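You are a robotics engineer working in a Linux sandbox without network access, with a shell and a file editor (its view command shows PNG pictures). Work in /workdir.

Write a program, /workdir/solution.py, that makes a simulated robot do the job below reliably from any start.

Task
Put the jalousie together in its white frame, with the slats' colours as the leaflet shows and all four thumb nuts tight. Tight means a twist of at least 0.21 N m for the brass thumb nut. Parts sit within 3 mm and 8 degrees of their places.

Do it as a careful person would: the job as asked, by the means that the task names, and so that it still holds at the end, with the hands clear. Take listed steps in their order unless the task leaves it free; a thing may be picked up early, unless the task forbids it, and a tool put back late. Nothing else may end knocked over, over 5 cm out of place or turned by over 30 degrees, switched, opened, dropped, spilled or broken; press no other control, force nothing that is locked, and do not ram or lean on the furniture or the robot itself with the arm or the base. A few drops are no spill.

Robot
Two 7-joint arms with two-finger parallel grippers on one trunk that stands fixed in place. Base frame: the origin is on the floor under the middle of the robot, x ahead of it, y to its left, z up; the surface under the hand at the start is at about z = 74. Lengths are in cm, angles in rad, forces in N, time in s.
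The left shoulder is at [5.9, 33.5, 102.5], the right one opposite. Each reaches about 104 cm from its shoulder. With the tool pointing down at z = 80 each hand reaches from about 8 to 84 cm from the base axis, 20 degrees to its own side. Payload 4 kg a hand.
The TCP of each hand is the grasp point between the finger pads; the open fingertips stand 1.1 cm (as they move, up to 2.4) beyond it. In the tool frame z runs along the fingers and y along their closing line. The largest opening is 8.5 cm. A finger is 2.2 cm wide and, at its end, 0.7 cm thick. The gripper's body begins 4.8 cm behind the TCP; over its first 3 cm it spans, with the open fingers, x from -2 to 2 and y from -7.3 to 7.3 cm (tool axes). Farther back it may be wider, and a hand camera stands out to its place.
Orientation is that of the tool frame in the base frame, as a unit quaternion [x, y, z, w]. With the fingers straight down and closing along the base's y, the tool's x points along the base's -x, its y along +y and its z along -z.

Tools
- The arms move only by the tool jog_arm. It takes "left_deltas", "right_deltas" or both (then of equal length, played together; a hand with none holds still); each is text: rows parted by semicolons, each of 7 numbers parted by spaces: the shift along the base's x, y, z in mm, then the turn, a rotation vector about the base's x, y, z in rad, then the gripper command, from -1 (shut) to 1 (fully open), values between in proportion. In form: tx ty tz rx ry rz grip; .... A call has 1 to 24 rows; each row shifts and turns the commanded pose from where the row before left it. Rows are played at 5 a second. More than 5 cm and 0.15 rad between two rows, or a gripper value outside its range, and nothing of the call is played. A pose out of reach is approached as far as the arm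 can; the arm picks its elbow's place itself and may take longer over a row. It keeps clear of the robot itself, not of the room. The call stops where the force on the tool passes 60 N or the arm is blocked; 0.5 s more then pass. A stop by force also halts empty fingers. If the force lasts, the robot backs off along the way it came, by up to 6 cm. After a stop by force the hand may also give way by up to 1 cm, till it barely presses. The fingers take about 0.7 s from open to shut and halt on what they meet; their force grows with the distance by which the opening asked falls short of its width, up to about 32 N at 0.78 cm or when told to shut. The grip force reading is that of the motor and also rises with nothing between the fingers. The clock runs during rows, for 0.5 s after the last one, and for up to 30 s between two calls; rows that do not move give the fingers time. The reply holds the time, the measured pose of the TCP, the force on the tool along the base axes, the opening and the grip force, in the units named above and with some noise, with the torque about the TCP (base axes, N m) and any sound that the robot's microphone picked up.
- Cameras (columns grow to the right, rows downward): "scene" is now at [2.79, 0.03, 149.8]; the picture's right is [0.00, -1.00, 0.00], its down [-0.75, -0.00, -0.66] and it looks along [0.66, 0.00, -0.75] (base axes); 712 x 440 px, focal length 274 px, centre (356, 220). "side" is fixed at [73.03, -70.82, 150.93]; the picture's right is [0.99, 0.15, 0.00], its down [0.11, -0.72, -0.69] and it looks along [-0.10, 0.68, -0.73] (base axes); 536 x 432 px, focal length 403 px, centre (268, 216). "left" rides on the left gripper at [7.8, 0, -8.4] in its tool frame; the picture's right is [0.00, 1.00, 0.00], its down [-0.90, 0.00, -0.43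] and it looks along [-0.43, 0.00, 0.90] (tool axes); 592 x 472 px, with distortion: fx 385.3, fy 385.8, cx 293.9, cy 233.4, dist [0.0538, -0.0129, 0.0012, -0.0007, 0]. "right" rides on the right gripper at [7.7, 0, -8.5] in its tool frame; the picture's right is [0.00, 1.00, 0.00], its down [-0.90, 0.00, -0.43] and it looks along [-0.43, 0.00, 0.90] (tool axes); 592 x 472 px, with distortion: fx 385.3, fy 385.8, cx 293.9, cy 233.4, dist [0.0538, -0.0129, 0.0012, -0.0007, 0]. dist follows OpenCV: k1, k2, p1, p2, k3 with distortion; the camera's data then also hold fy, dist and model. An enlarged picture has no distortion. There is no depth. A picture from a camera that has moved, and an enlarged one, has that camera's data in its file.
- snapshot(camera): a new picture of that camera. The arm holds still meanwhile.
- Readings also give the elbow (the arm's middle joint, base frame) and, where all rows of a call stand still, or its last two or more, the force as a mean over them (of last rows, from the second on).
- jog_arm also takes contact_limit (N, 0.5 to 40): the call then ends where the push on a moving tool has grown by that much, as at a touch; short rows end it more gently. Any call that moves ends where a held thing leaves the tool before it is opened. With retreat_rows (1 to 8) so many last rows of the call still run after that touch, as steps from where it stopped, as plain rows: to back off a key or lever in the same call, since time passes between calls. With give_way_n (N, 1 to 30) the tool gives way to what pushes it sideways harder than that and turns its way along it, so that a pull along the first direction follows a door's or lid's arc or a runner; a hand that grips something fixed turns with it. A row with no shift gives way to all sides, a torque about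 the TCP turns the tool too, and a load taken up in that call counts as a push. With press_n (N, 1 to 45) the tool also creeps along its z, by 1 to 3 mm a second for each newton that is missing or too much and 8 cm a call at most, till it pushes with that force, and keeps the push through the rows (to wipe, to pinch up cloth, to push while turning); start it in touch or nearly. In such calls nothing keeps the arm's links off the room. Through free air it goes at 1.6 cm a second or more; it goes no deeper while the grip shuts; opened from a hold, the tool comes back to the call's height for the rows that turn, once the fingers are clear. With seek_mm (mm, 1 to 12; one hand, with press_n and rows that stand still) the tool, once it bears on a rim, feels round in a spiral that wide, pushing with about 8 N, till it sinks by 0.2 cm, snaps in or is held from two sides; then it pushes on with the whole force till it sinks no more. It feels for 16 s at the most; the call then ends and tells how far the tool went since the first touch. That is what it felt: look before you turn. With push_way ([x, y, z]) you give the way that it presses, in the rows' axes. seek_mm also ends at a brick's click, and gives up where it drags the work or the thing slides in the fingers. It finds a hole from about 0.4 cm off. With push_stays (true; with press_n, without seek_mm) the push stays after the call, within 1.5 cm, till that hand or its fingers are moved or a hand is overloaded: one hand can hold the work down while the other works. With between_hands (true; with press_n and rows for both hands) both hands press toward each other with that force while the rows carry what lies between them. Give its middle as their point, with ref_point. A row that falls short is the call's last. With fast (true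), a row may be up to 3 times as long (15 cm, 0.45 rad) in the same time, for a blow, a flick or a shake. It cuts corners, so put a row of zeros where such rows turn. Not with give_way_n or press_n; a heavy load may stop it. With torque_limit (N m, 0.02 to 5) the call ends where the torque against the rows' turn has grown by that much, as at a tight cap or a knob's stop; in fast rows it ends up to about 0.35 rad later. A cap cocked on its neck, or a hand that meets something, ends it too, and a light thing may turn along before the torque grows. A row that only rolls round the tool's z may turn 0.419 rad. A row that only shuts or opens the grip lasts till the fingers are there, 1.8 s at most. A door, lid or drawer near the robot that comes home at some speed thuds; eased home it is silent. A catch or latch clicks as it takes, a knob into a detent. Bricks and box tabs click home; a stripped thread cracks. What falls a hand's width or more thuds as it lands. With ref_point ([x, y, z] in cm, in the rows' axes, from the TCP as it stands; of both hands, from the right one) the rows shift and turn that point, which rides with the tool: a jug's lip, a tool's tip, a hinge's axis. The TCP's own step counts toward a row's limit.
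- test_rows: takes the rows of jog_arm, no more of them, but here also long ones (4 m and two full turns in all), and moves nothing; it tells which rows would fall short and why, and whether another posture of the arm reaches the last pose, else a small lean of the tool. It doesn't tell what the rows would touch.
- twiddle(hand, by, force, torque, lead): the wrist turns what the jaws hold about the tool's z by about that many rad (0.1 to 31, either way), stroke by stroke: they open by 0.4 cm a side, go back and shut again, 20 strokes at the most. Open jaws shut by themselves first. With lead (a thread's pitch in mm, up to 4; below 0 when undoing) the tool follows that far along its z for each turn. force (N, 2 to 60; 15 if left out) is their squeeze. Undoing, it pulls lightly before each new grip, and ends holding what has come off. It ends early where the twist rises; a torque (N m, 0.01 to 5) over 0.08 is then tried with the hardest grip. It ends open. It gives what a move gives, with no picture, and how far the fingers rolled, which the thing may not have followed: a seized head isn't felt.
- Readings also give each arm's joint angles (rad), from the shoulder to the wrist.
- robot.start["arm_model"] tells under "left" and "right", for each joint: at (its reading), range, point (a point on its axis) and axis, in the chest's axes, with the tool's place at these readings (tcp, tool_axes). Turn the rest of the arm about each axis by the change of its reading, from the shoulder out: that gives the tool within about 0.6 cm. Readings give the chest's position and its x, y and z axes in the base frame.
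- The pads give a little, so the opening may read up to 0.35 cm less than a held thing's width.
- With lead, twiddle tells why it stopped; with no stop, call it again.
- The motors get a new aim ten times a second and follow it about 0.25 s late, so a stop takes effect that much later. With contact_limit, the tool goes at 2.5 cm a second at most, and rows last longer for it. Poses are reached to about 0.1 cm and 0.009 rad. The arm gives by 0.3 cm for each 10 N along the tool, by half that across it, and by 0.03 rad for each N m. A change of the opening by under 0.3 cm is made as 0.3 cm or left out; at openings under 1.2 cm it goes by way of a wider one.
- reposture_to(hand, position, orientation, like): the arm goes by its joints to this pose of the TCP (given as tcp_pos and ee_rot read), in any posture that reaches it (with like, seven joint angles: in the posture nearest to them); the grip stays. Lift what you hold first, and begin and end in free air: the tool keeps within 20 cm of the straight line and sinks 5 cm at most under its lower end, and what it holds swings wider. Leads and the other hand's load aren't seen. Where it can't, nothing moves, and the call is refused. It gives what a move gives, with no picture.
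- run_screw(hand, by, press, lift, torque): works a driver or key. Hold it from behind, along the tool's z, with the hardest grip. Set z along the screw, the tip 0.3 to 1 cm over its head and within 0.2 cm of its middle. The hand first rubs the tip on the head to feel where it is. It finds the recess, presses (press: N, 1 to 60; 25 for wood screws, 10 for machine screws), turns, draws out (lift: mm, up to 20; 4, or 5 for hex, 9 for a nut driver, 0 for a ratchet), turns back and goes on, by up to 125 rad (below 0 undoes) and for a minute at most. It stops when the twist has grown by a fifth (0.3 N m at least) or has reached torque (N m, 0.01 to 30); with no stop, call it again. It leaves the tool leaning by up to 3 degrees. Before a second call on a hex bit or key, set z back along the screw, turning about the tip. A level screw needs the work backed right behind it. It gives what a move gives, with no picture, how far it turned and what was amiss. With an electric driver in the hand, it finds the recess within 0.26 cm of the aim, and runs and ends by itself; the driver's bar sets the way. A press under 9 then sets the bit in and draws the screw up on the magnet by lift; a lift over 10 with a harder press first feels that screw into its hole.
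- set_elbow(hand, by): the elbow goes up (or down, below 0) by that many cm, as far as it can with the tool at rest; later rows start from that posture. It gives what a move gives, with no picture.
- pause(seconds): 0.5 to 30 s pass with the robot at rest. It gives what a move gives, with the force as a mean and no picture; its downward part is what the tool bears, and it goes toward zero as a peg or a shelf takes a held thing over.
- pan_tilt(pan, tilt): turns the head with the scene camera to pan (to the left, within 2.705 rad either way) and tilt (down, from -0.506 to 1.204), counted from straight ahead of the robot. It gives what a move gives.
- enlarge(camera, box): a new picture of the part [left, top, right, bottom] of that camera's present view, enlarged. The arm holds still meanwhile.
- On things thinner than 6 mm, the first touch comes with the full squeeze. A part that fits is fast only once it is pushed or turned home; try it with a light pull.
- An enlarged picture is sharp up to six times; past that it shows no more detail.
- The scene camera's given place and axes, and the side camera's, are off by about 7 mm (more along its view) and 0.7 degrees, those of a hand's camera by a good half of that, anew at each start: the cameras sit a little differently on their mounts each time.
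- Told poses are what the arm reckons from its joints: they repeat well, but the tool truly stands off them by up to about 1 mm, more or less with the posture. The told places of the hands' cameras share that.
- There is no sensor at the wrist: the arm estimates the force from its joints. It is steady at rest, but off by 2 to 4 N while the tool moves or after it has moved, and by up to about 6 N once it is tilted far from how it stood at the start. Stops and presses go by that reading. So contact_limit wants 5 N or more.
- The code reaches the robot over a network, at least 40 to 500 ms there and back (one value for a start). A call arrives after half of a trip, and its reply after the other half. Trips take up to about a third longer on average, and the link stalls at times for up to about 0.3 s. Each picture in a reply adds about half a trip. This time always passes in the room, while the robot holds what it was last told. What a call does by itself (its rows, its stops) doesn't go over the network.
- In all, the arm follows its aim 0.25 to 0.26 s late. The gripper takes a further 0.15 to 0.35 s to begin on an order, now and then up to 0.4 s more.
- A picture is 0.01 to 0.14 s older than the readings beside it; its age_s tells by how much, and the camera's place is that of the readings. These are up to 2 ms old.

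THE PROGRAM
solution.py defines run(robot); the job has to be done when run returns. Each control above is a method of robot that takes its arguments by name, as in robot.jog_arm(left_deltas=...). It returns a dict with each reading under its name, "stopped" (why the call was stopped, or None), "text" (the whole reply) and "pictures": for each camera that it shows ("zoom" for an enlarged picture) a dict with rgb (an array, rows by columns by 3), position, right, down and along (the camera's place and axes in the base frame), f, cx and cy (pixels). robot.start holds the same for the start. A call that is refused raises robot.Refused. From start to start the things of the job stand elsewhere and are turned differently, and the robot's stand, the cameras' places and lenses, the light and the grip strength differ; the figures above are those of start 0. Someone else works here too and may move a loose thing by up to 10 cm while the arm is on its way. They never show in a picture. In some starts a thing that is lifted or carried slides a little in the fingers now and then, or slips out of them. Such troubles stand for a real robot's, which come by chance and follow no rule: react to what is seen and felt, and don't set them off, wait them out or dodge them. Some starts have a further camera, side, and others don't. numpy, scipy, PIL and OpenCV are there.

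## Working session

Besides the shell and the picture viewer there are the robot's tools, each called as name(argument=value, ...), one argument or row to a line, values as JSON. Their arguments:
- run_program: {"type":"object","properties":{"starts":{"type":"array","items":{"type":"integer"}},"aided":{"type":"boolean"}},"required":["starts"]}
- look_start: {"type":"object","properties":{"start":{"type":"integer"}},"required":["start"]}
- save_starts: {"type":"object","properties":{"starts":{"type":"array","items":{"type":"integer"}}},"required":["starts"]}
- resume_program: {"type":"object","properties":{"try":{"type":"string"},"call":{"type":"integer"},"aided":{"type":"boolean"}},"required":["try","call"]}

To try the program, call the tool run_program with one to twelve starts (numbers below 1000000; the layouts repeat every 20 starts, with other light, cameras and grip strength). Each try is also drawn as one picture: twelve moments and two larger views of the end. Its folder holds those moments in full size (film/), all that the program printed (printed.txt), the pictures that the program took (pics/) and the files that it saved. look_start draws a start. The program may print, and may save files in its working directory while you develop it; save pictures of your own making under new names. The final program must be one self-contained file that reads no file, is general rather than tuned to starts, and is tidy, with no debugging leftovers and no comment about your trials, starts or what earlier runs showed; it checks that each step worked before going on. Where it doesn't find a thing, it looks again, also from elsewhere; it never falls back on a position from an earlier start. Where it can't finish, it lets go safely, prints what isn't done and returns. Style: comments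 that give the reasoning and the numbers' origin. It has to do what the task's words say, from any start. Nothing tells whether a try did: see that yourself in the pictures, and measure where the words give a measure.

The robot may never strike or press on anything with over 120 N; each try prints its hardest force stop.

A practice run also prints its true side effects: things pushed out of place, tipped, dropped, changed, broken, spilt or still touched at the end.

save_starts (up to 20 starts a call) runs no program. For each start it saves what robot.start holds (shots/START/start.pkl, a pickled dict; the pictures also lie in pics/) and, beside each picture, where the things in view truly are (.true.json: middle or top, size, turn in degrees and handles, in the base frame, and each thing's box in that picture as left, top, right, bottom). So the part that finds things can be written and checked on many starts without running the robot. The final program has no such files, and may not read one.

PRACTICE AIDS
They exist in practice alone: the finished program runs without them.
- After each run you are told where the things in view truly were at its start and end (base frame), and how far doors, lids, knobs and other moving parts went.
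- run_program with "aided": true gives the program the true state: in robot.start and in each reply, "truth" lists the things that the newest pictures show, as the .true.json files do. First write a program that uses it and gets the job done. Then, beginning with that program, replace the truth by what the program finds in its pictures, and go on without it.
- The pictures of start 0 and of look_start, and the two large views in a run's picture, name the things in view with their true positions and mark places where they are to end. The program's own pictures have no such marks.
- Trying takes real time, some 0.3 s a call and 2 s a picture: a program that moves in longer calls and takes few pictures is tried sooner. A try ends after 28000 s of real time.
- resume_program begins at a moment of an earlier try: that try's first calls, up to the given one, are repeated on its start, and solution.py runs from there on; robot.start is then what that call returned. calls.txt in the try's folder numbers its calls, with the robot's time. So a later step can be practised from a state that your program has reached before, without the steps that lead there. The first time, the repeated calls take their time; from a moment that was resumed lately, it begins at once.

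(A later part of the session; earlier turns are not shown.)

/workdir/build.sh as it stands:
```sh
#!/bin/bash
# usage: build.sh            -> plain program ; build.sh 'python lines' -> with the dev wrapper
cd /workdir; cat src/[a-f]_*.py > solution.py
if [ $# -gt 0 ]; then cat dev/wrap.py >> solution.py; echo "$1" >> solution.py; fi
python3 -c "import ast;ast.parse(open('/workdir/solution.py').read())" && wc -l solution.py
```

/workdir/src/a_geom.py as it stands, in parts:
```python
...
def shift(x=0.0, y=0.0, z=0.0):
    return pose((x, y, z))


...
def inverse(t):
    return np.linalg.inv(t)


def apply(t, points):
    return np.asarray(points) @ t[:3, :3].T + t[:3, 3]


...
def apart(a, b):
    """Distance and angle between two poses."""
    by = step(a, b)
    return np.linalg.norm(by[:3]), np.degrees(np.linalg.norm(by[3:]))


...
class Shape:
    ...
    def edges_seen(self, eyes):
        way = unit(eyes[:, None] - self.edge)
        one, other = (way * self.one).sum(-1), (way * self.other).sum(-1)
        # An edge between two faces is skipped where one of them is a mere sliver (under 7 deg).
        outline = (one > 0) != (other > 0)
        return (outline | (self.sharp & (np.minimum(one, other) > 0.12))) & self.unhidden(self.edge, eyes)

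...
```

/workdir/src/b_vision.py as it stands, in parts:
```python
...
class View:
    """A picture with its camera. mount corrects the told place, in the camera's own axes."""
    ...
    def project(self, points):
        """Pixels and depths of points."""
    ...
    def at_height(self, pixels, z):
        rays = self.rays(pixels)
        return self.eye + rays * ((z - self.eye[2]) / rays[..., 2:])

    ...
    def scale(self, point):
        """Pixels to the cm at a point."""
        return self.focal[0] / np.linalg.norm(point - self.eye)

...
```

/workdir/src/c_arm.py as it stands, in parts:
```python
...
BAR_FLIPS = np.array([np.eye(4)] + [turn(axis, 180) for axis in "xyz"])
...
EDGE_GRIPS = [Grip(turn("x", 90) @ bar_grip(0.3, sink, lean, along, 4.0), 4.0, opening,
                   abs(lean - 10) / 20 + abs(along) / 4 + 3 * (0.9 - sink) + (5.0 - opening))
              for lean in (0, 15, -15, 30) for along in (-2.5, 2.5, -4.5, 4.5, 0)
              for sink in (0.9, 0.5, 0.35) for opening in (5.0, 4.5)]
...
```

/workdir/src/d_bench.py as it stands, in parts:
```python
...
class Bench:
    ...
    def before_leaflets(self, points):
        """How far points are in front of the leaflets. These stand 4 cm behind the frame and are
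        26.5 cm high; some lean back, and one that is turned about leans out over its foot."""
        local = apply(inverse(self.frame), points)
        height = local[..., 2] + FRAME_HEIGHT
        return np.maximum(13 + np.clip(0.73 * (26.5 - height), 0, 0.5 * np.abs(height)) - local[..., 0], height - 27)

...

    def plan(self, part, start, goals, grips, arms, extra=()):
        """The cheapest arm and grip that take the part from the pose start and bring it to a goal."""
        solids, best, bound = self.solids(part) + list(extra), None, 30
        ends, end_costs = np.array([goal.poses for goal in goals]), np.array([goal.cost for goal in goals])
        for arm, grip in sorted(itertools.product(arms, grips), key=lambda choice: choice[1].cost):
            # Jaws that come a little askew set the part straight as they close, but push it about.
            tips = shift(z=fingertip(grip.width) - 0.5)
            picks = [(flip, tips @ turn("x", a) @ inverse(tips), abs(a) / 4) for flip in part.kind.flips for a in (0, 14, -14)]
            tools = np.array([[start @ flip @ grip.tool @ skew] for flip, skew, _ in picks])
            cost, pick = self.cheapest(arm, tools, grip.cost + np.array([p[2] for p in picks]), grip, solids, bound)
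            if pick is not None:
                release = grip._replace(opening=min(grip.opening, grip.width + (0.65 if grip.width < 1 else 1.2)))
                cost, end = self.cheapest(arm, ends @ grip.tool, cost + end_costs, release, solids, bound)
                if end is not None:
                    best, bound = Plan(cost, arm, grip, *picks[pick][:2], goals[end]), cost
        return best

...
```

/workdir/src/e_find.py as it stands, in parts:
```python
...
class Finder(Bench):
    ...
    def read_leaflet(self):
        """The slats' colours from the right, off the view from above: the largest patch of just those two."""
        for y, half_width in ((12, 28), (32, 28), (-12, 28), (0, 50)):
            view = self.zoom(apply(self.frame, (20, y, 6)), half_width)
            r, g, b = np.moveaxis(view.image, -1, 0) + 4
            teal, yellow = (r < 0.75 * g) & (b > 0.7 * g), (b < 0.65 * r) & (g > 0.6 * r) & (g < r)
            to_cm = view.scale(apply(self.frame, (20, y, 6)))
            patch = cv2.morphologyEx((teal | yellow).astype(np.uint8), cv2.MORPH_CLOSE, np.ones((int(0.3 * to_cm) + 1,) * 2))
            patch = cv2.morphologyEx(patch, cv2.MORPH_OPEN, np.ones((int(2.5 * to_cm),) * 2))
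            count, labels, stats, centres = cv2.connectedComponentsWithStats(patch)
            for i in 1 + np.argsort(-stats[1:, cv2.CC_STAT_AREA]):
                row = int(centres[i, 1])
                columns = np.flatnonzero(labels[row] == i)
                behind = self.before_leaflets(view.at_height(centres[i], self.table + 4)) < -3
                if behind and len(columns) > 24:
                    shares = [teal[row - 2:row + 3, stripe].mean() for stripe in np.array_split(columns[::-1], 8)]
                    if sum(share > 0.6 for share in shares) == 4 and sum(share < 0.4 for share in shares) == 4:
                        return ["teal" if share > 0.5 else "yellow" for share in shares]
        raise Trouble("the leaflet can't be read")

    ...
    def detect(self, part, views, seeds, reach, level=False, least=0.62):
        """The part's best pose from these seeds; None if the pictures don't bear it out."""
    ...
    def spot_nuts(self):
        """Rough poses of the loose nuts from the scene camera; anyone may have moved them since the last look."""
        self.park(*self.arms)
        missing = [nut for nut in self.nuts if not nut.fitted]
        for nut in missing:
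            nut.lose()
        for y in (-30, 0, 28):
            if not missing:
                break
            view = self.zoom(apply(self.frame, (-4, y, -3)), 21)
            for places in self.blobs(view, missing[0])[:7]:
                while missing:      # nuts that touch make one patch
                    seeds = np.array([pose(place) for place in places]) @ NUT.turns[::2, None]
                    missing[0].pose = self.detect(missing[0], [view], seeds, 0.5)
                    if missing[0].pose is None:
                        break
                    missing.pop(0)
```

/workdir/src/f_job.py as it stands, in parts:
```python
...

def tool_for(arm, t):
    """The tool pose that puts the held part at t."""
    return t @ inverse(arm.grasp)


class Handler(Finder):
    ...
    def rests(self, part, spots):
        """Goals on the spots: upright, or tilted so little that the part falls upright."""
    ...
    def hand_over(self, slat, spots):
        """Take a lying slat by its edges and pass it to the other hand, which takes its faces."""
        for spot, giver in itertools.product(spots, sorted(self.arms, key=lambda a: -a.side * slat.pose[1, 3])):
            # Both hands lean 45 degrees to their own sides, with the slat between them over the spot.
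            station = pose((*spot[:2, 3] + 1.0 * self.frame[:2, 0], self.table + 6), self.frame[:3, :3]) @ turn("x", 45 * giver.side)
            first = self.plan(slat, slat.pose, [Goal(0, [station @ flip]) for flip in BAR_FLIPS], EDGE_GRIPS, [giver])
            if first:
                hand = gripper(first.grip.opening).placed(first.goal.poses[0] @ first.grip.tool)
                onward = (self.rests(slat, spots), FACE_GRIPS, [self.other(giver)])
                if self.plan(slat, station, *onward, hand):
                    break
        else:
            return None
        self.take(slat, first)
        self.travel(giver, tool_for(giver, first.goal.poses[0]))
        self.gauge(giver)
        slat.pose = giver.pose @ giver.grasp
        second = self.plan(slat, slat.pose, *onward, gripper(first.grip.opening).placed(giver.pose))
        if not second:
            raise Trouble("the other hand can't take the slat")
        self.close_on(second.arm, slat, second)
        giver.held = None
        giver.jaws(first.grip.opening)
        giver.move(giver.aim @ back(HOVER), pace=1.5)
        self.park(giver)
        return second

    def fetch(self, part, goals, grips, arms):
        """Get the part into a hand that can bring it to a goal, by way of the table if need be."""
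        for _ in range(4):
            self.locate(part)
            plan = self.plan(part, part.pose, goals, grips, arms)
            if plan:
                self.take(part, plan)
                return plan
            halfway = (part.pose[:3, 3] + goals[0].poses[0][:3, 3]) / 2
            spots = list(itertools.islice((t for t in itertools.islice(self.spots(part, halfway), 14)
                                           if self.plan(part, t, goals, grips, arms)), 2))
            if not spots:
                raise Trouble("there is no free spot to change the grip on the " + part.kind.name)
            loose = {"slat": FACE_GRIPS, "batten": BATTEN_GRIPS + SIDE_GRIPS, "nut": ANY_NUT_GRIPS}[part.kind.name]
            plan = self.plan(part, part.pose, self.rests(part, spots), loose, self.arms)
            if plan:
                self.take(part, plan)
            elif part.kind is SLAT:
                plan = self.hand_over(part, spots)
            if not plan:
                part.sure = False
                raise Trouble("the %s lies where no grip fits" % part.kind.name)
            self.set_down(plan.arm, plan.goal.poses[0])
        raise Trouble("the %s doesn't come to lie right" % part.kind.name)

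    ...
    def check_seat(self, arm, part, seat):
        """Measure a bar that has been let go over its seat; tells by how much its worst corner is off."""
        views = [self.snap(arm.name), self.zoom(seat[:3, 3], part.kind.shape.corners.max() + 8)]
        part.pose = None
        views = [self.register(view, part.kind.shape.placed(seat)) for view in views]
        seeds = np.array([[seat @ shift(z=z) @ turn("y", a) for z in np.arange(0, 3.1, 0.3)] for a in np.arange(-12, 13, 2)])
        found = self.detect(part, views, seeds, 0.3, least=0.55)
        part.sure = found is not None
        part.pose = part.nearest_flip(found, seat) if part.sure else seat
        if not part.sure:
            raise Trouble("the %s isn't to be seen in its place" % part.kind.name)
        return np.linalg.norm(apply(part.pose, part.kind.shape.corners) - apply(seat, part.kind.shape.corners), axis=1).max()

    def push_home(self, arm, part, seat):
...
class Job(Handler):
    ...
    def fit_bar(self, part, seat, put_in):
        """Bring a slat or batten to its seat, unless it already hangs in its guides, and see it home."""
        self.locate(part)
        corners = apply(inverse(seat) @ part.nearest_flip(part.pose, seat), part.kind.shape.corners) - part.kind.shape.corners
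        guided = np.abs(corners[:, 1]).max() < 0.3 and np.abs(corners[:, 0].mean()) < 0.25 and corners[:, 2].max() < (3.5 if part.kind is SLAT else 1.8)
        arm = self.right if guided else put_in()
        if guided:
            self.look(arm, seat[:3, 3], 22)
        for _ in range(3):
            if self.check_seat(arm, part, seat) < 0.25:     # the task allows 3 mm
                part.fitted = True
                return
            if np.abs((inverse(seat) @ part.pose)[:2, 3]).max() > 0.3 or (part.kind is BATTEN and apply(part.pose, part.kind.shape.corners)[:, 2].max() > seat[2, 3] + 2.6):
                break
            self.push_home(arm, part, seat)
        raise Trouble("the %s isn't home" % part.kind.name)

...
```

```bash
cd /workdir && cat > dev/t.py <<'EOF'
import pickle,time,sys,json,glob,os
for f in ('a_geom','b_vision','c_arm','d_bench','e_find','f_job'): exec(open('/workdir/src/%s.py'%f).read())
np.set_printoptions(precision=2,suppress=True,linewidth=170)
def rd(n): return sorted(glob.glob('/workdir/runs/%s*'%n))[0]
def pic(run,name):
    p=glob.glob(rd(run)+'/pics/%s*.png'%name)[0]; d=json.load(open(p[:-4]+'.json')); d['rgb']=cv2.imread(p)[...,::-1].copy(); return d
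def draw(v,items,k=1):
    im=cv2.resize(np.clip(v.image,0,255).astype(np.uint8),None,fx=k,fy=k,interpolation=cv2.INTER_CUBIC)
    for sh,t in items:
        s=sh.edges_seen(apply(inverse(t),v.eye)[None])[0]
        for p in v.project(apply(t,sh.edge[s]))[0]:
            if np.abs(p).max()<3000: cv2.circle(im,tuple(np.round(((p+.5)*k-.5)*16).astype(int)),12,(255,0,255),-1,cv2.LINE_AA,4)
    return im
def crop(v,items,p,r,size=300):
    c=v.project(np.array(p,float))[0]; n=r*v.scale(np.array(p,float)); k=size/(2*n)
    M=np.array([[k,0,size/2-k*c[0]],[0,k,size/2-k*c[1]]]); im=cv2.warpAffine(np.clip(v.image,0,255).astype(np.uint8),M,(size,size),flags=cv2.INTER_CUBIC)
    for sh,t in items:
        s=sh.edges_seen(apply(inverse(t),v.eye)[None])[0]
        for q in v.project(apply(t,sh.edge[s]))[0]:
            if np.abs(q).max()<3000: cv2.circle(im,tuple(np.round((M@np.r_[q,1])*16).astype(int)),14,(255,0,255),-1,cv2.LINE_AA,4)
    return im
def mont(ims,cols,sc=1):
    w=max(i.shape[1] for i in ims);h=max(i.shape[0] for i in ims); W=np.zeros((-(-len(ims)//cols)*h,cols*w,3),np.uint8)
    for k,i in enumerate(ims): W[(k//cols)*h:(k//cols)*h+i.shape[0],(k%cols)*w:(k%cols)*w+i.shape[1]]=i
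    cv2.imwrite('/workdir/view/a.png',cv2.resize(W,None,fx=sc,fy=sc,interpolation=cv2.INTER_AREA)[...,::-1])
def pics(run,names,cols=2,sc=1): mont([pic(run,n)['rgb'] for n in names],cols,sc)
def show(t): return None if t is None else np.r_[t[:3,3],Rotation.from_matrix(t[:3,:3]).as_euler('xyz',degrees=True)]
def rect(v,x0,x1,y0,y1,z,s):
    X,Y=np.meshgrid(np.arange(x1,x0,-1/s),np.arange(y1,y0,-1/s),indexing='ij'); uv=v.project(np.stack([X,Y,0*X+z],-1))[0].astype(np.float32)
    return np.clip(cv2.remap(v.image,uv[...,0],uv[...,1],cv2.INTER_LINEAR),0,255).astype(np.uint8)
EOF
cat runs/011_start1/pics/049_zoom.json; python3 -c "
exec(open('dev/t.py').read())
pics('011',['048','049','050','051'])"; cat runs/011_start1/log.txt
```

```text
{"position": [2.46, -0.01, 149.34], "right": [-0.0007, -1.0, 0.0], "down": [-0.7833, 0.0005, -0.6217], "along": [0.6217, -0.0004, -0.7833], "f": 1330.4, "cx": 445.8, "cy": 534.3, "age_s": 0.097}   0.0 STEP 0 finding the kit call 0
  24.9   frame_in [64.38 -5.32 78.32][ 0.4 -0.2  0.1] (0, [2], [0.97, 0.89])
  30.9   frame_in [63.44 -5.31 77.77][ 0.5  0.  -0. ] (1, [3], [0.96, 0.83])
  33.4   frame_in [63.47 -5.25 77.74][-0.1  0.1 -0.1] (2, [4], [0.95, 0.84])
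  36.5   frame_in [63.27 -5.21 78.01][ 0.2 -0.1  0.1] (3, [5], [0.98, 0.8])
  40.2   frame_in [63.65 -5.9  77.72][-0.1  0.5 -0. ] (4, [6], [0.95, 0.81])
  45.0   frame_in [63.5  -5.1  77.88][ 0.3 -0.4 -0. ] (5, [7], [0.89, 0.79])
  55.2   frame_in [64.21 -5.2  77.97][ 0.4 -0.  -0.1] (6, [8], [0.89, 0.87])
  58.2   frame_in [64.24 -5.2  78.09][ 0.9  0.  -0.1] (7, [9], [0.95, 0.86])
  61.4   frame_in [64.29 -5.45 77.88][ 0.4 -0.4 -0. ] (8, [10], [0.84, 0.83])
  61.4 CAL [63.95 -5.53 78.24][ 0.  0. -0.] {'scene': '[-0.46  0.14 -0.18][-0.2  0.4 -0.1]', 'left': '[ 0.09  0.24 -0.18][-0.1  0.5 -0. ]', 'right': '[ 0.16 -0.42 -0.52][0.1 0.2 0.1]'} TRUE [64.0, -5.5, 77.3] yaw -90.0 tilt 0 err [-0.05 -0.03  0.94]
  69.5 TROUBLE the leaflet can't be read
  69.5 Traceback (most recent call last):
  File "solution.py", line 1736, in run
    if not J.attempt(name,act): ok=False; print('FAILED',name); break
           ~~~~~~~~~^^^^^^^^^^
  File "solution.py", line 1743, in once
    a(); return True
    ~^^
  File "solution.py", line 1734, in act
    try: action()
         ~~~~~~^^
  File "solution.py", line 1448, in get_ready
    self.colours = self.read_leaflet()
                   ~~~~~~~~~~~~~~~~~^^
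  File "solution.py", line 1658, in new
    t0=time.process_time(); r=old(self,*a,**k); fn(self,r,time.process_time()-t0,*a,**k); return r
                              ~~~^^^^^^^^^^^^^
  File "solution.py", line 1060, in read_leaflet
    raise Trouble("the leaflet can't be read")
<run_path>.Trouble: the leaflet can't be read
```

View /workdir/view/a.png

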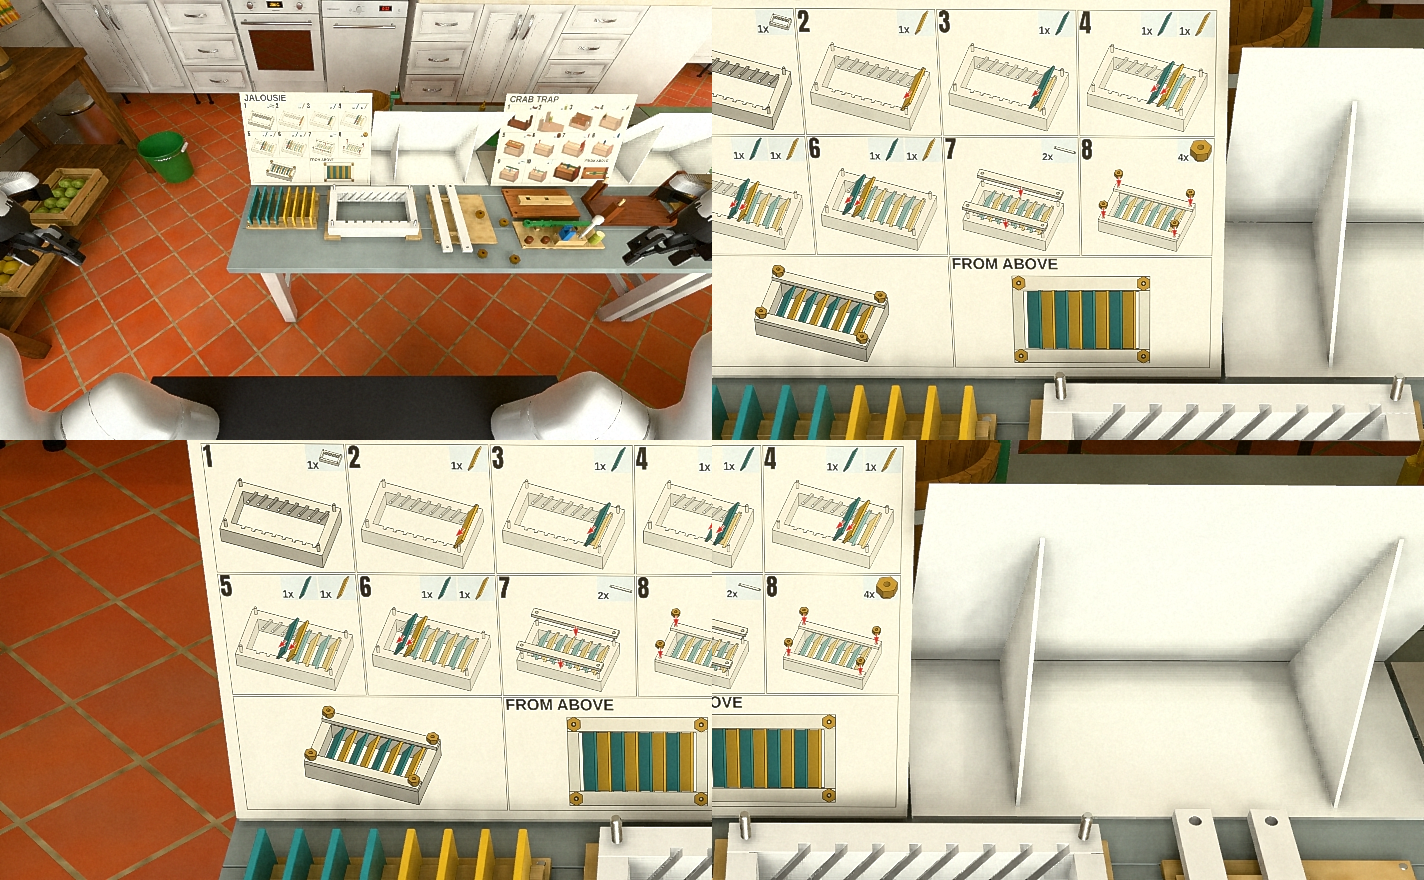

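```bash
cd /workdir && cat > dev/l1.py <<'EOF'
exec(open('dev/t.py').read())
frame=shift(63.95,-5.53,78.24)
b=object.__new__(Bench); b.frame=frame; b.table=73.96
v=View(pic('011','049'))
r,g,bb=np.moveaxis(v.image,-1,0)+4
teal, yellow = (r < 0.75 * g) & (bb > 0.7 * g), (bb < 0.65 * r) & (g > 0.6 * r) & (g < r)
to_cm=v.scale(apply(frame,(20,12,6))); print(to_cm)
patch = cv2.morphologyEx((teal | yellow).astype(np.uint8), cv2.MORPH_CLOSE, np.ones((int(0.3 * to_cm) + 1,) * 2))
p2 = cv2.morphologyEx(patch, cv2.MORPH_OPEN, np.ones((int(2.5 * to_cm),) * 2))
count, labels, stats, centres = cv2.connectedComponentsWithStats(p2)
for i in range(1,count):
    print(stats[i],centres[i],v.at_height(centres[i],78),b.before_leaflets(v.at_height(centres[i],78)))
print(v.image[320,310:430:3].astype(int).tolist())
EOF
python3 dev/l1.py
```

```text
12.730884514882632
[ 318  293  107   57 6026] [371.3  320.66] [80.43  5.74 78.  ] -1.458546325375842
[ 121  413  164   27 4345] [202.27 426.22] [69.14 17.72 78.  ] 9.828647085359883
[[227, 222, 193], [226, 225, 206], [99, 123, 108], [44, 96, 87], [45, 100, 92], [43, 101, 93], [65, 108, 89], [153, 122, 43], [162, 124, 31], [166, 127, 33], [159, 119, 34], [94, 98, 52], [43, 99, 90], [44, 101, 93], [46, 104, 95], [70, 112, 91], [159, 128, 45], [167, 128, 35], [171, 132, 36], [156, 116, 37], [99, 102, 54], [46, 100, 92], [45, 102, 94], [41, 99, 91], [69, 113, 93], [162, 131, 47], [170, 132, 37], [175, 137, 39], [158, 119, 39], [97, 102, 56], [46, 99, 92], [44, 102, 94], [43, 101, 93], [72, 113, 91], [164, 132, 48], [171, 132, 38], [173, 135, 38], [151, 115, 39], [230, 223, 186], [202, 197, 170]]
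```

```bash
cd /workdir && sed -i 's/behind = self.before_leaflets(view.at_height(centres\[i\], self.table + 4)) < -3/behind = self.before_leaflets(view.at_height(centres[i], self.table)) < -3/' src/e_find.py && tail -8 solution.py && cat >> dev/wrap.py <<'EOF'
def once(s,n,a):
    a(); return True
EOF
./build.sh 'ONLY=[0,1,2]; Job.attempt=once'
```

```text
        dump('end'); L('END call',NCALL[0]); J.attempt('away',J.stand_down)
    except Exception: L(traceback.format_exc()); print(traceback.format_exc()[-900:]); ok=False
    pickle.dump(FITS,open('fits.pkl','wb')); print('done' if ok else 'NOT DONE','t',J.link.last['time_s'],'pics',NPIC[0])
RESUME=None; FIRST=0; ONLY=None; HOOK=None
ONLY=[0,1,2]; _a=Job.attempt
def once(s,n,a):
    a(); return True
Job.attempt=once
1743 solution.py
```

run_program(
  starts=[1,0,19],
  aided=true,
)

```text
start 1: the program ran to its end; ended at 242 s after 133 calls; force stops 0; side effects: none; picture: runs/012_start1/film.png
truly, at the start (base frame, cm): jalousie slat middle [65.5, 32.7, 76.8], turned -90.0 degrees; jalousie slat middle [65.5, 21.9, 76.8], turned -90.0 degrees; jalousie slat middle [65.5, 30.0, 76.8], turned -90.0 degrees; jalousie slat middle [65.5, 19.2, 76.8], turned -90.0 degrees; jalousie slat middle [65.5, 27.2, 76.8], turned -90.0 degrees; jalousie slat middle [65.5, 16.4, 76.8], turned -90.0 degrees; jalousie slat middle [65.5, 24.6, 76.8], turned -90.0 degrees; jalousie slat middle [65.5, 13.8, 76.8], turned -90.0 degrees; cover batten middle [62.2, -27.0, 76.3], turned 0.0 degrees; cover batten middle [62.2, -32.8, 76.3], turned 0.0 degrees; brass thumb nut middle [48.4, -37.4, 74.9], turned -176.0 degrees; brass thumb nut middle [46.5, -46.4, 74.9], turned 152.0 degrees; brass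 thumb nut middle [60.0, -47.4, 74.9], turned 87.0 degrees; brass thumb nut middle [62.7, -40.2, 75.7], turned 25.0 degrees; jalousie frame middle [64.0, -5.5, 77.3], turned -90.0 degrees; jalousie leaflet middle [86.9, 15.7, 87.3], turned -90.0 degrees
truly, at the end (base frame, cm): jalousie slat middle [65.5, 32.7, 76.8], turned -90.0 degrees; jalousie slat middle [65.5, 21.9, 76.8], turned -90.0 degrees; jalousie slat middle [65.5, 30.0, 76.8], turned -90.0 degrees; jalousie slat middle [65.5, 19.2, 76.8], turned -90.0 degrees; jalousie slat middle [65.5, 27.2, 76.8], turned -90.0 degrees; jalousie slat middle [65.5, 16.4, 76.8], turned -90.0 degrees; jalousie slat middle [63.9, -12.3, 76.3], turned 90.0 degrees; jalousie slat middle [64.0, -15.0, 76.3], turned -90.0 degrees; cover batten middle [62.2, -27.0, 76.3], turned 0.0 degrees; cover batten middle [62.2, -32.8, 76.3], turned 0.0 degrees; brass thumb nut middle [48.4, -37.4, 74.9], turned -176.0 degrees; brass thumb nut middle [46.5, -46.4, 74.9], turned 152.0 degrees; brass thumb nut middle [60.0, -47.4, 74.9], turned 87.0 degrees; brass thumb nut middle [62.7, -40.2, 75.7], turned 25.0 degrees; trigger stick middle [53.0, -67.3, 80.7], turned -90.0 degrees; lever rest middle [53.0, -62.2, 78.3], turned -90.0 degrees
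done t 241.5 pics 30

start 0: the program ran to its end; ended at 153 s after 70 calls; force stops 0; side effects: none; picture: runs/012_start0/film.png
truly, at the start (base frame, cm): jalousie slat middle [75.5, 37.7, 76.8], turned -90.0 degrees; jalousie slat middle [75.5, 26.9, 76.8], turned -90.0 degrees; jalousie slat middle [75.5, 35.0, 76.8], turned -90.0 degrees; jalousie slat middle [75.5, 24.1, 76.8], turned -90.0 degrees; jalousie slat middle [75.5, 32.2, 76.8], turned -90.0 degrees; jalousie slat middle [75.5, 21.4, 76.8], turned -90.0 degrees; jalousie slat middle [75.5, 29.6, 76.8], turned -90.0 degrees; jalousie slat middle [75.5, 18.8, 76.8], turned -90.0 degrees; cover batten middle [72.2, -22.0, 76.3], turned 0.0 degrees; cover batten middle [72.2, -27.8, 76.3], turned 0.0 degrees; brass thumb nut middle [58.8, 4.9, 74.9], turned 52.0 degrees; brass thumb nut middle [67.0, -39.7, 75.2], turned 26.0 degrees; brass thumb nut middle [72.5, -41.4, 74.9], turned -28.0 degrees; brass thumb nut middle [74.7, -32.9, 75.7], turned 105.0 degrees; jalousie frame middle [74.0, -0.5, 77.3], turned -90.0 degrees; peg cap middle [63.0, -47.7, 75.8], turned -90.0 degrees
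truly, at the end (base frame, cm): jalousie slat middle [75.5, 37.7, 76.8], turned -90.0 degrees; jalousie slat middle [75.5, 26.9, 76.8], turned -90.0 degrees; jalousie slat middle [75.5, 35.0, 76.8], turned -90.0 degrees; jalousie slat middle [75.5, 24.1, 76.8], turned -90.0 degrees; jalousie slat middle [75.5, 32.2, 76.8], turned -90.0 degrees; jalousie slat middle [75.5, 21.4, 76.8], turned -90.0 degrees; jalousie slat middle [75.5, 29.6, 76.8], turned -90.0 degrees; jalousie slat middle [75.4, 18.8, 76.8], turned -90.0 degrees; cover batten middle [72.2, -22.0, 76.3], turned 0.0 degrees; cover batten middle [72.2, -27.8, 76.3], turned 0.0 degrees; brass thumb nut middle [58.8, 4.9, 74.9], turned 52.0 degrees; brass thumb nut middle [67.0, -39.7, 75.2], turned 26.0 degrees; brass thumb nut middle [72.5, -41.4, 74.9], turned -28.0 degrees; brass thumb nut middle [74.7, -32.9, 75.7], turned 105.0 degrees; jalousie frame middle [74.0, -0.5, 77.3], turned -90.0 degrees; jalousie leaflet middle [96.9, 20.7, 87.3], turned -90.0 degrees
1742, in once
    a(); return True
    ~^^
  File "solution.py", line 1734, in act
    try: action()
         ~~~~~~^^
  File "solution.py", line 1492, in fit_slat
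    self.fit_bar(slat, mouth @ shift(z=-2.39), put_in)
    ~~~~~~~~~~~~^^^^^^^^^^^^^^^^^^^^^^^^^^^^^^^^^^^^^^
  File "solution.py", line 1467, in fit_bar
    arm = self.right if guided else put_in()
                                    ~~~~~~^^
  File "solution.py", line 1487, in put_in
    arm = self.fetch(slat, [Goal(0, [goal])], SLOT_GRIPS, [self.right]).arm
          ~~~~~~~~~~^^^^^^^^^^^^^^^^^^^^^^^^^^^^^^^^^^^^^^^^^^^^^^^^^^^
  File "solution.py", line 1314, in fetch
    self.take(part, plan)
    ~~~~~~~~~^^^^^^^^^^^^
  File "solution.py", line 1248, in take
    self.lift(plan.arm)
    ~~~~~~~~~^^^^^^^^^^
  File "solution.py", line 1243, in lift
    raise Trouble("the part is stuck")
<run_path>.Trouble: the part is stuck

NOT DONE t 153.2 pics 20

start 19: the program ran to its end; ended at 197 s after 110 calls; force stops 0; side effects: none; picture: runs/012_start19/film.png
truly, at the start (base frame, cm): jalousie slat middle [55.5, 32.6, 76.8], turned -90.0 degrees; jalousie slat middle [55.5, 21.8, 76.8], turned -90.0 degrees; jalousie slat middle [55.5, 29.9, 76.8], turned -90.0 degrees; jalousie slat middle [55.5, 19.1, 76.8], turned -90.0 degrees; jalousie slat middle [55.5, 27.2, 76.8], turned -90.0 degrees; jalousie slat middle [55.5, 16.4, 76.8], turned -90.0 degrees; jalousie slat middle [55.5, 24.5, 76.8], turned -90.0 degrees; jalousie slat middle [55.5, 13.7, 76.8], turned -90.0 degrees; cover batten middle [52.2, -27.0, 76.3], turned 0.0 degrees; cover batten middle [52.2, -32.8, 76.3], turned 0.0 degrees; brass thumb nut middle [41.4, -13.3, 74.9], turned 68.0 degrees; brass thumb nut middle [38.0, -40.1, 74.9], turned -175.0 degrees; brass thumb nut middle [47.9, -42.8, 75.7], turned 135.0 degrees; brass thumb nut middle [55.8, -37.6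, 75.7], turned -37.0 degrees; jalousie frame middle [54.0, -5.5, 77.3], turned -90.0 degrees; jalousie leaflet middle [76.9, 15.7, 87.3], turned -90.0 degrees
truly, at the end (base frame, cm): jalousie slat middle [55.5, 32.6, 76.8], turned -90.0 degrees; jalousie slat middle [55.5, 21.8, 76.8], turned -90.0 degrees; jalousie slat middle [55.5, 29.9, 76.8], turned -90.0 degrees; jalousie slat middle [55.5, 19.1, 76.8], turned -90.0 degrees; jalousie slat middle [55.5, 27.2, 76.8], turned -90.0 degrees; jalousie slat middle [55.5, 16.4, 76.8], turned -90.0 degrees; jalousie slat middle [54.0, -12.3, 76.3], turned -90.0 degrees; jalousie slat middle [54.1, -15.0, 76.3], turned -90.0 degrees; cover batten middle [52.2, -27.0, 76.3], turned 0.0 degrees; cover batten middle [52.2, -32.8, 76.3], turned 0.0 degrees; brass thumb nut middle [41.4, -13.3, 74.9], turned 68.0 degrees; brass thumb nut middle [38.0, -40.1, 74.9], turned -175.0 degrees; brass thumb nut middle [47.9, -42.8, 75.7], turned 135.0 degrees; brass thumb nut middle [55.8, -37.6, 75.7], turned -37.0 degrees; trigger stick middle [43.0, -67.3, 80.7], turned -90.0 degrees; lever rest middle [43.0, -62.2, 78.3], turned -90.0 degrees
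done t 196.5 pics 29
```

```bash
cd /workdir && grep -v frame_in runs/012_start1/log.txt | cut -c1-230; echo; grep -v frame_in runs/012_start0/log.txt | cut -c1-230 | head -40
```

```text
   0.0 STEP 0 finding the kit call 0
  60.9 CAL [63.92 -5.55 78.17][ 0.  0. -0.] {'scene': '[-0.47  0.21 -0.14][-0.2  0.4 -0.2]', 'left': '[ 0.08  0.28 -0.11][-0.1  0.6 -0.1]', 'right': '[ 0.18 -0.41 -0.46][0.  0.2 0. ]'} TRUE [64.0, -5.5, 77.3] yaw -90.0 tilt 0 err 
  69.2 LEAFLET ['yellow', 'teal', 'yellow', 'teal', 'yellow', 'teal', 'yellow', 'teal']
  78.0   detect batten [ 62.13 -32.86  76.24][-0.2 -0.  -0.1] (9, [14, 15], [0.93, 0.9]) 1.2s TRUE [62.2, -32.8, 76.3] yaw 0.0 tilt 0 err [-0.07 -0.06 -0.06]
  78.0   detect batten [ 62.14 -27.07  76.24][-0.4 -0.  -0.1] (10, [14, 15], [1.0, 0.89]) 0.8s TRUE [62.2, -27.0, 76.3] yaw 0.0 tilt 0 err [-0.06 -0.07 -0.06]
  93.0   detect slat [65.39 16.41 76.63][-0.4 -0.2  0.1] (11, [17, 18], [0.81, 1.0]) 1.1s TRUE [65.5, 16.4, 76.8] yaw -90.0 tilt 0 err [-0.11  0.01 -0.17]
  93.0   detect slat [65.39 13.7  76.63][-0.6 -0.1  0.1] (12, [17, 18], [0.91, 0.99]) 0.8s TRUE [65.5, 13.8, 76.8] yaw -90.0 tilt 0 err [-0.11 -0.1  -0.17]
  93.0   detect slat [65.38 21.86 76.66][ 0.7 -0.2  0.1] (13, [17, 18], [0.78, 0.87]) 0.6s TRUE [65.5, 21.9, 76.8] yaw -90.0 tilt 0 err [-0.12 -0.04 -0.14]
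  93.0   detect slat [65.47 19.13 76.66][-0.2 -0.1  0. ] (14, [17, 18], [0.9, 1.0]) 0.6s TRUE [65.5, 19.2, 76.8] yaw -90.0 tilt 0 err [-0.03 -0.07 -0.14]
  93.0   detect slat [65.35 24.54 76.66][ 0.5 -0.1 -0. ] (15, [17, 18], [0.87, 0.63]) 0.9s TRUE [65.5, 24.6, 76.8] yaw -90.0 tilt 0 err [-0.15 -0.06 -0.14]
  93.0   detect slat [65.35 32.61 76.79][ 0.4 -0.  -0.1] (16, [17, 18], [0.8, 0.73]) 0.9s TRUE [65.5, 32.7, 76.8] yaw -90.0 tilt 0 err [-0.15 -0.09 -0.01]
  93.0   detect slat [65.57 29.93 76.72][-0.1  0.1 -0.1] (17, [17, 18], [0.85, 0.55]) 0.9s TRUE [65.5, 30.0, 76.8] yaw -90.0 tilt 0 err [ 0.07 -0.07 -0.08]
  93.0   detect slat [65.35 27.25 76.73][ 0.2  0.1 -0.1] (18, [17, 18], [0.78, 0.54]) 0.8s TRUE [65.5, 27.2, 76.8] yaw -90.0 tilt 0 err [-0.15  0.05 -0.07]
 105.3   blobs nut 19 [[48.0, -37.0, 75.0], [60.0, -47.0, 75.0], [63.0, -40.0, 76.0], [62.0, -31.0, 76.0], [47.0, -46.0, 75.0], [53.0, -31.0, 76.0], [66.0, -25.0, 76.0], [71.0, -31.0, 76.0]]
 105.3   detect nut [ 48.05 -37.27  75.08][ 0.   0.2 93.1] (19, [19], [0.91, 0.98]) 1.5s TRUE [48.4, -37.4, 74.9] yaw -176.0 tilt 0 err [-0.35  0.13  0.18]
 105.3   detect nut None (20, [19], [0.92, 1.0]) 1.4s 
 105.3   detect nut [ 59.99 -47.46  74.65][ 0.2 -0.5 -3.3] (21, [19], [0.94, 0.96]) 1.4s TRUE [60.0, -47.4, 74.9] yaw 87.0 tilt 0 err [-0.01 -0.06 -0.25]
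 105.3   detect nut None (22, [19], [0.99, 0.95]) 1.4s 
 105.3   detect nut [ 62.22 -39.97  76.05][ 0.2  0.1 -5.1] (23, [19], [0.95, 0.97]) 1.3s TRUE [62.7, -40.2, 75.7] yaw 25.0 tilt 0 err [-0.48  0.23  0.35]
 105.3   detect nut None (24, [19], [0.96, 0.97]) 1.4s 
 105.3   detect nut None (25, [19], [0.56, 0.9]) 1.5s 
 105.3   detect nut [ 46.45 -46.4   74.65][  -0.     0.4 -177.9] (26, [19], [1.0, 0.95]) 1.3s TRUE [46.5, -46.4, 74.9] yaw 152.0 tilt 0 err [-0.05  0.   -0.25]
 105.3 STEP 1 slat 1 call 45
 105.3   plan slat [65.4 13.7 76.6] 0.0s right cost 3.3 w 0.6 grip [-0.32  0.    3.18][ -0. -15.   0.] skew 0 goal [ 63.92 -16.63  78.58][35.  0. -0.]
 122.2   detect slat [65.42 13.71 76.62][-0.6 -0.2 -0.1] (27, [20], [1.0, 1.0]) 0.4s TRUE [65.5, 13.8, 76.8] yaw -90.0 tilt 0 err [-0.08 -0.09 -0.18]
 130.5   feel right short 0.04 err [-0.04  0.06  0.03  0.   -0.2  -0.01] F [0.4 0.7 1. ] q [ 0.7  1.2 -0.2  0.7  0.4  1.1 -0.9] 
 132.0   held right gap 0.6 33.8 TRUE [65.5, 13.7, 76.8] yaw -90.0 tilt 0 err [-0.08  0.07 -0.18]
 134.2   feel right short -0.04 err [ 0.06 -0.04  0.04  0.01  0.03 -0.08] F [ 1.8  0.6 -1.3] q [ 0.7  1.2 -0.2  0.6  0.4  1.2 -0.9] TRUE [65.5, 13.6, 79.8] yaw -90.0 tilt 0 err [-0.06  0.08 -0.16]
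 139.7   register [ 0.02  0.12 -0.04  0.22  0.    0.11] (28, [21], [0.93, 0.7])
 139.7   register [ 0.02 -0.   -0.   -0.02  0.03 -0.04] (29, [22], [0.96, 0.87])
 139.7   gauge [-0.05 -0.2   0.12 -0.59  0.55  0.08] (30, [21, 22], [0.81, 0.99]) TRUE [64.0, -18.8, 81.6] yaw -90.0 tilt 35 err [-0.16 -0.02 -0.07]
 147.9   feel right short -0.07 err [-0.    0.09 -0.02 -0.13 -0.01 -0.05] F [ 1.7 -0.7 -1.1] q [-0.5  1.  -0.8  1.7  0.1  0.4 -0.1] TRUE [64.0, -16.5, 78.6] yaw -90.0 tilt 36 err [-0.08 -0.08 -0.04]
 152.8   register [-0.    0.12 -0.01  0.13  0.1   0.07] (31, [23], [0.94, 0.73])
 152.8   register [ 0.04 -0.   -0.03 -0.01 -0.01 -0.01] (32, [24], [0.98, 0.92])
 152.8   detect slat [ 64.   -15.07  76.22][34.9 -0.1 -0. ] (33, [23, 24], [0.79, 1.0]) 1.2s TRUE [63.9, -15.0, 76.3] yaw -90.0 tilt 35 err [ 0.1  -0.07 -0.08]
 152.8   seat off 0.14
 152.8 STEP 2 slat 2 call 66
 152.8   plan slat [65.3 24.5 76.7] 0.0s None
 152.8   plan slat [49.4 20.5 75.9] 0.0s right cost 0.5 w 0.6 grip [-0.32  0.    3.18][ -0. -15.   0.] skew 0 goal [ 63.92 -13.93  78.58][35.  0. -0.]
 152.8   plan slat [48.9 -5.5 75.9] 0.0s right cost 0.7 w 0.6 grip [-0.1   0.    3.13][-0. -5.  0.] skew 0 goal [ 63.92 -13.93  78.58][35.  0. -0.]
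 152.8   plan slat [65.3 24.5 76.7] 0.2s left cost 1.0 w 0.6 grip [0.   0.   3.08][-0.  0.  0.] skew 0 goal [49.42 20.46 75.89][  0.   0. -90.]
 167.7   detect slat [65.35 24.56 76.66][ 0.4 -0.1 -0. ] (34, [25], [0.97, 0.79]) 0.4s TRUE [65.5, 24.6, 76.8] yaw -90.0 tilt 0 err [-0.15 -0.04 -0.14]
 175.2   feel left short -0.01 err [ 0.02  0.07 -0.01  0.04 -0.06 -0.41] F [ 0.  -0.2  1.7] q [ 0.1  0.9 -0.1  1.2  0.1  1.  -0.2] 
 176.6   held left gap 0.6 33.5 TRUE [65.5, 24.6, 76.8] yaw -90.0 tilt 0 err [-0.15  0.   -0.14]
 178.5   feel left short -0.06 err [-0.02  0.08  0.06 -0.24 -0.06 -0.23] F [-0.1  0.   0.4] q [ 0.1  0.9 -0.1  1.2  0.1  1.  -0.2] TRUE [65.5, 24.7, 79.1] yaw -90.0 tilt 1 err [-0.18 -0.01 -0.15]
 186.1   feel left short 0.11 err [-0.02 -0.04  0.11 -0.02 -0.08  0.17] F [ 0.6 -1.   4.9] q [-0.1  0.8 -0.5  1.8  0.5  0.7  0.8] TRUE [49.4, 20.2, 76.0] yaw -180.0 tilt 0 err [ 0.    0.22 -0.14]
 190.2   plan slat [49.4 20.4 75.9] 0.0s right cost 0.5 w 0.6 grip [-0.32  0.    3.18][ -0. -15.   0.] skew 0 goal [ 63.92 -13.93  78.58][35.  0. -0.]
 201.0   detect slat [49.27 20.17 75.89][-0.3 -0.1 90.1] (35, [26], [0.93, 0.97]) 0.4s TRUE [49.4, 20.2, 76.0] yaw -180.0 tilt 0 err [-0.13 -0.03 -0.11]
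 208.6   feel right short -0.01 err [ 0.03 -0.02 -0.02  0.34 -0.   -0.02] F [-1.3 -1.   0.4] q [ 0.6  1.1 -0.5  1.1  0.3  0.8  0.6] 
 210.1   held right gap 0.6 33.7 TRUE [49.3, 20.2, 76.0] yaw 180.0 tilt 1 err [-0.02 -0.03 -0.11]
 211.6   feel right short 0.02 err [ 0.03 -0.03 -0.02 -0.01 -0.13  0.03] F [ 0.1 -0.5 -1.5] q [ 0.6  1.  -0.5  1.1  0.3  0.9  0.6] TRUE [49.3, 20.2, 77.2] yaw 180.0 tilt 0 err [-0.08 -0.13 -0.12]
 219.1   register [ 0.02  0.1  -0.03  0.27  0.09  0.12] (36, [27], [0.96, 0.74])
 219.1   register [ 0.06 -0.01 -0.05 -0.    0.01  0.  ] (37, [28], [0.97, 0.91])
 219.1   gauge [-0.02 -0.18  0.1  -0.38  0.28 -0.19] (38, [27, 28], [0.83, 0.97]) TRUE [64.1, -16.0, 81.5] yaw 90.0 tilt 35 err [-0.15 -0.11 -0.  ]
 227.2   feel right short -0.01 err [-0.02  0.04  0.02 -0.03 -0.13 -0.23] F [ 0.7 -0.1  0.5] q [-0.4  1.  -0.7  1.7 -0.2  0.4  0.1] TRUE [64.0, -13.8, 78.6] yaw 90.0 tilt 35 err [-0.09 -0.12  0.  ]
 231.4   register [ 0.01  0.08 -0.    0.15  0.08  0.06] (39, [29], [0.91, 0.8])
 231.4   register [ 0.02  0.01 -0.01 -0.03  0.05  0.01] (40, [30], [0.96, 0.92])
 231.4   detect slat [ 63.84 -12.34  76.14][34.9 -1.  -0.7] (41, [29, 30], [0.71, 1.0]) 1.2s TRUE [63.9, -12.3, 76.3] yaw 90.0 tilt 35 err [-0.06 -0.04 -0.16]
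 231.4   seat off 0.22
 231.4 END call 105

   0.0 STEP 0 finding the kit call 0
  70.0 CAL [74.01 -0.42 78.23][ 0.   0.  -0.1] {'scene': '[-0.22  1.58 -0.65][ 0.6 -0.5  0.9]', 'left': '[-0.19  0.66  0.51][ 0.1  0.1 -0.3]', 'right': '[ 0.16  0.17 -0.93][-0.1  0.2  0. ]'} TRUE [74.0, -0.5, 77.3] yaw -90.0 tilt 
  78.6 LEAFLET ['yellow', 'teal', 'yellow', 'teal', 'yellow', 'teal', 'yellow', 'teal']
  89.1   detect batten [ 72.19 -27.7   76.24][-0.3 -0.  -0.2] (9, [14, 15], [0.91, 0.97]) 1.0s TRUE [72.2, -27.8, 76.3] yaw 0.0 tilt 0 err [-0.01  0.1  -0.06]
  89.1   detect batten [ 72.2  -21.9   76.23][ 0.   0.  -0.2] (10, [14, 15], [1.0, 0.92]) 1.0s TRUE [72.2, -22.0, 76.3] yaw 0.0 tilt 0 err [-0.    0.1  -0.07]
 107.1   detect slat [75.48 18.72 76.56][-0.2 -0.2  0.1] (11, [17, 18], [0.81, 0.99]) 1.1s TRUE [75.5, 18.8, 76.8] yaw -90.0 tilt 0 err [-0.02 -0.08 -0.24]
 107.1   detect slat [75.5  24.16 76.6 ][-0.3  0.1 -0.2] (12, [17, 18], [0.88, 0.93]) 1.0s TRUE [75.5, 24.1, 76.8] yaw -90.0 tilt 0 err [-0.    0.06 -0.2 ]
 107.1   detect slat [75.47 21.43 76.56][-0.1 -0.1  0.1] (13, [17, 18], [0.93, 0.99]) 0.9s TRUE [75.5, 21.4, 76.8] yaw -90.0 tilt 0 err [-0.03  0.03 -0.24]
 107.1   detect slat [75.5  26.89 76.57][ 0.2  0.1 -0.2] (14, [17, 18], [0.9, 0.69]) 1.0s TRUE [75.5, 26.9, 76.8] yaw -90.0 tilt 0 err [-0.   -0.01 -0.23]
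 107.1   detect slat [75.6  29.59 76.63][-0.1  0.2 -0.2] (15, [17, 18], [0.86, 0.88]) 1.0s TRUE [75.5, 29.6, 76.8] yaw -90.0 tilt 0 err [ 0.1  -0.01 -0.17]
 107.1   detect slat [75.48 35.   76.68][-0.1  0.1  0. ] (16, [17, 18], [0.78, 0.8]) 0.9s TRUE [75.5, 35.0, 76.8] yaw -90.0 tilt 0 err [-0.02 -0.   -0.12]
 107.1   detect slat [75.47 37.71 76.71][ 0.1 -0.2 -0.4] (17, [17, 18], [0.7, 0.9]) 1.0s TRUE [75.5, 37.7, 76.8] yaw -90.0 tilt 0 err [-0.03  0.01 -0.09]
 107.1   detect slat [75.63 32.31 76.68][ 0.   0.1 -0.2] (18, [17, 18], [0.85, 0.74]) 1.0s TRUE [75.5, 32.2, 76.8] yaw -90.0 tilt 0 err [ 0.13  0.11 -0.12]
 121.3   blobs nut 19 [[73.0, -42.0, 75.0], [63.0, -25.0, 76.0], [75.0, -32.0, 76.0], [72.0, -20.0, 76.0], [65.0, -47.0, 75.0], [71.0, -25.0, 76.0], [68.0, -40.0, 75.0], [71.0, -48.0, 75.0]]
 121.3   detect nut [ 72.07 -41.11  75.26][  -0.2    0.1 -178.4] (19, [19], [0.91, 0.97]) 1.2s TRUE [72.5, -41.4, 74.9] yaw -28.0 tilt 0 err [-0.43  0.29  0.36]
 121.3   detect nut None (20, [19], [0.93, 0.97]) 1.3s 
 121.3   detect nut [ 62.37 -24.57  76.37][47.7  9.4 81.7] (21, [19], [0.67, 0.89]) 1.3s TRUE [74.7, -32.9, 75.7] yaw 105.0 tilt 0 err [-12.33   8.33   0.67]
 121.3   detect nut None (22, [19], [0.78, 0.66]) 1.2s 
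 121.3   detect nut [ 74.08 -32.59  76.21][ -0.3  -0.1 134.7] (23, [19], [0.96, 0.95]) 1.1s TRUE [74.7, -32.9, 75.7] yaw 105.0 tilt 0 err [-0.62  0.31  0.51]
 121.3   detect nut None (24, [19], [0.99, 0.94]) 1.2s 
 121.3   detect nut None (25, [19], [0.48, 0.91]) 1.1s 
 121.3   detect nut None (26, [19], [0.44, 0.7]) 1.3s 
 121.3   detect nut None (27, [19], [0.26, 0.99]) 1.1s 
 121.3   detect nut [ 66.88 -39.5   75.13][ 25.9  48.3 -43.8] (28, [19], [0.96, 0.6]) 1.2s TRUE [67.0, -39.7, 75.2] yaw 26.0 tilt 49 err [-0.12  0.2  -0.07]
 121.3 STEP 1 slat 1 call 45
 121.3   plan slat [75.5 18.7 76.6] 0.0s right cost 9.8 w 0.6 grip [-0.54  0.    3.15][ -0. -25.  -0.] skew 14 goal [ 73.98 -11.5   78.64][35.   0.  -0.1]
 140.1   detect slat [75.49 18.9  76.54][ 0.2 -0.3 -0.3] (29, [20], [0.9, 1.0]) 0.4s TRUE [75.5, 18.8, 76.8] yaw -90.0 tilt 0 err [-0.01  0.1  -0.26]
 146.4   feel right short 0.06 err [-0.03  0.01  0.06  0.02  0.03 -0.04] F [-0.6  1.   2.7] q [ 0.6  1.3 -0.1  0.5  0.2  0.9 -0.7] 
 148.1   held right gap 0.85 31.9 TRUE [75.5, 18.6, 76.8] yaw -90.0 tilt 5 err [-0.02  0.3  -0.22]
 150.4   feel right short 2.53 err [-0.29  0.08 -2.53 -0.96  0.46 -0.31] F [ 4.4  4.1 -4. ] q [ 0.7  1.3 -0.1  0.5  0.2  0.9 -0.7] TRUE [75.4, 18.5, 77.1] yaw -90.0 tilt 10 err [-0.1   0.09 -0.29]
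 153.2 TROUBLE the part is stuck
 153.2 Traceback (most recent call last):
  File "solution.py", line 1736, in run
    if not J.attempt(name,act): ok=False; print('FAILED',name); break
           ~~~~~~~~~^^^^^^^^^^
  File "solution.py", line 1742, in once
    a(); return True
    ~^^
  File "solution.py", line 1734, in act
    try: action()
```

```bash
cd /workdir && python3 - <<'EOF'
import re
def sub(f,a,b,n=1):
    s=open(f).read(); assert s.count(a)>=1,(f,a); open(f,'w').write(s.replace(a,b))
open('dev/ed.py','w').write('''def sub(f,a,b):
    f='/workdir/src/'+f; import glob; f=glob.glob(f+'*')[0]
    s=open(f).read(); assert s.count(a)==1,(f,s.count(a),a); open(f,'w').write(s.replace(a,b))
''')
exec(open('dev/ed.py').read())
sub('d_',"def plan(self, part, start, goals, grips, arms, extra=()):","def plan(self, part, start, goals, grips, arms, extra=(), skews=(0,)):")
sub('d_',"abs(a) / 4) for flip in part.kind.flips for a in (0, 14, -14)]","abs(a) / 2) for flip in part.kind.flips for a in skews]")
sub('f_',"plan = self.plan(part, part.pose, self.rests(part, spots), loose, self.arms)","plan = self.plan(part, part.pose, self.rests(part, spots), loose, self.arms, skews=SKEWS)")
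sub('f_',"for flip in BAR_FLIPS], EDGE_GRIPS, [giver])","for flip in BAR_FLIPS], EDGE_GRIPS, [giver], skews=SKEWS)")
sub('f_',"def tool_for(arm, t):","SKEWS = (0, 14, -14)     # for a part that no square grip reaches\n\n\ndef tool_for(arm, t):")
sub('f_',"""        return np.linalg.norm(apply(part.pose, part.kind.shape.corners) - apply(seat, part.kind.shape.corners), axis=1).max()
""","""        corners = np.linalg.norm(apply(part.pose, part.kind.shape.corners) - apply(seat, part.kind.shape.corners), axis=1)
        return max(apart(part.pose, seat)[0], corners.max() - 0.15)
""")
sub('f_',"if self.check_seat(arm, part, seat) < 0.25: ","if self.check_seat(arm, part, seat) < 0.22: ")
sub('e_',"missing[0].pose = self.detect(missing[0], [view], seeds, 0.5)","missing[0].pose = self.detect(missing[0], [view], seeds, 0.5, least=0.8)")
EOF
cat > lg.sh <<'EOF'
#!/bin/bash
# usage: lg.sh run-prefix [grep pattern]
for d in /workdir/runs/$1*; do echo "== $d"; grep -E "${2:-STEP|TROUBLE|STOP|SOUND|SWING|CANNOT|NOT ARR|Error|seat|END}" $d/log.txt | cut -c1-${3:-170}; done
EOF
chmod +x lg.sh; ./build.sh 'pass'
```

```text
1747 solution.py
```

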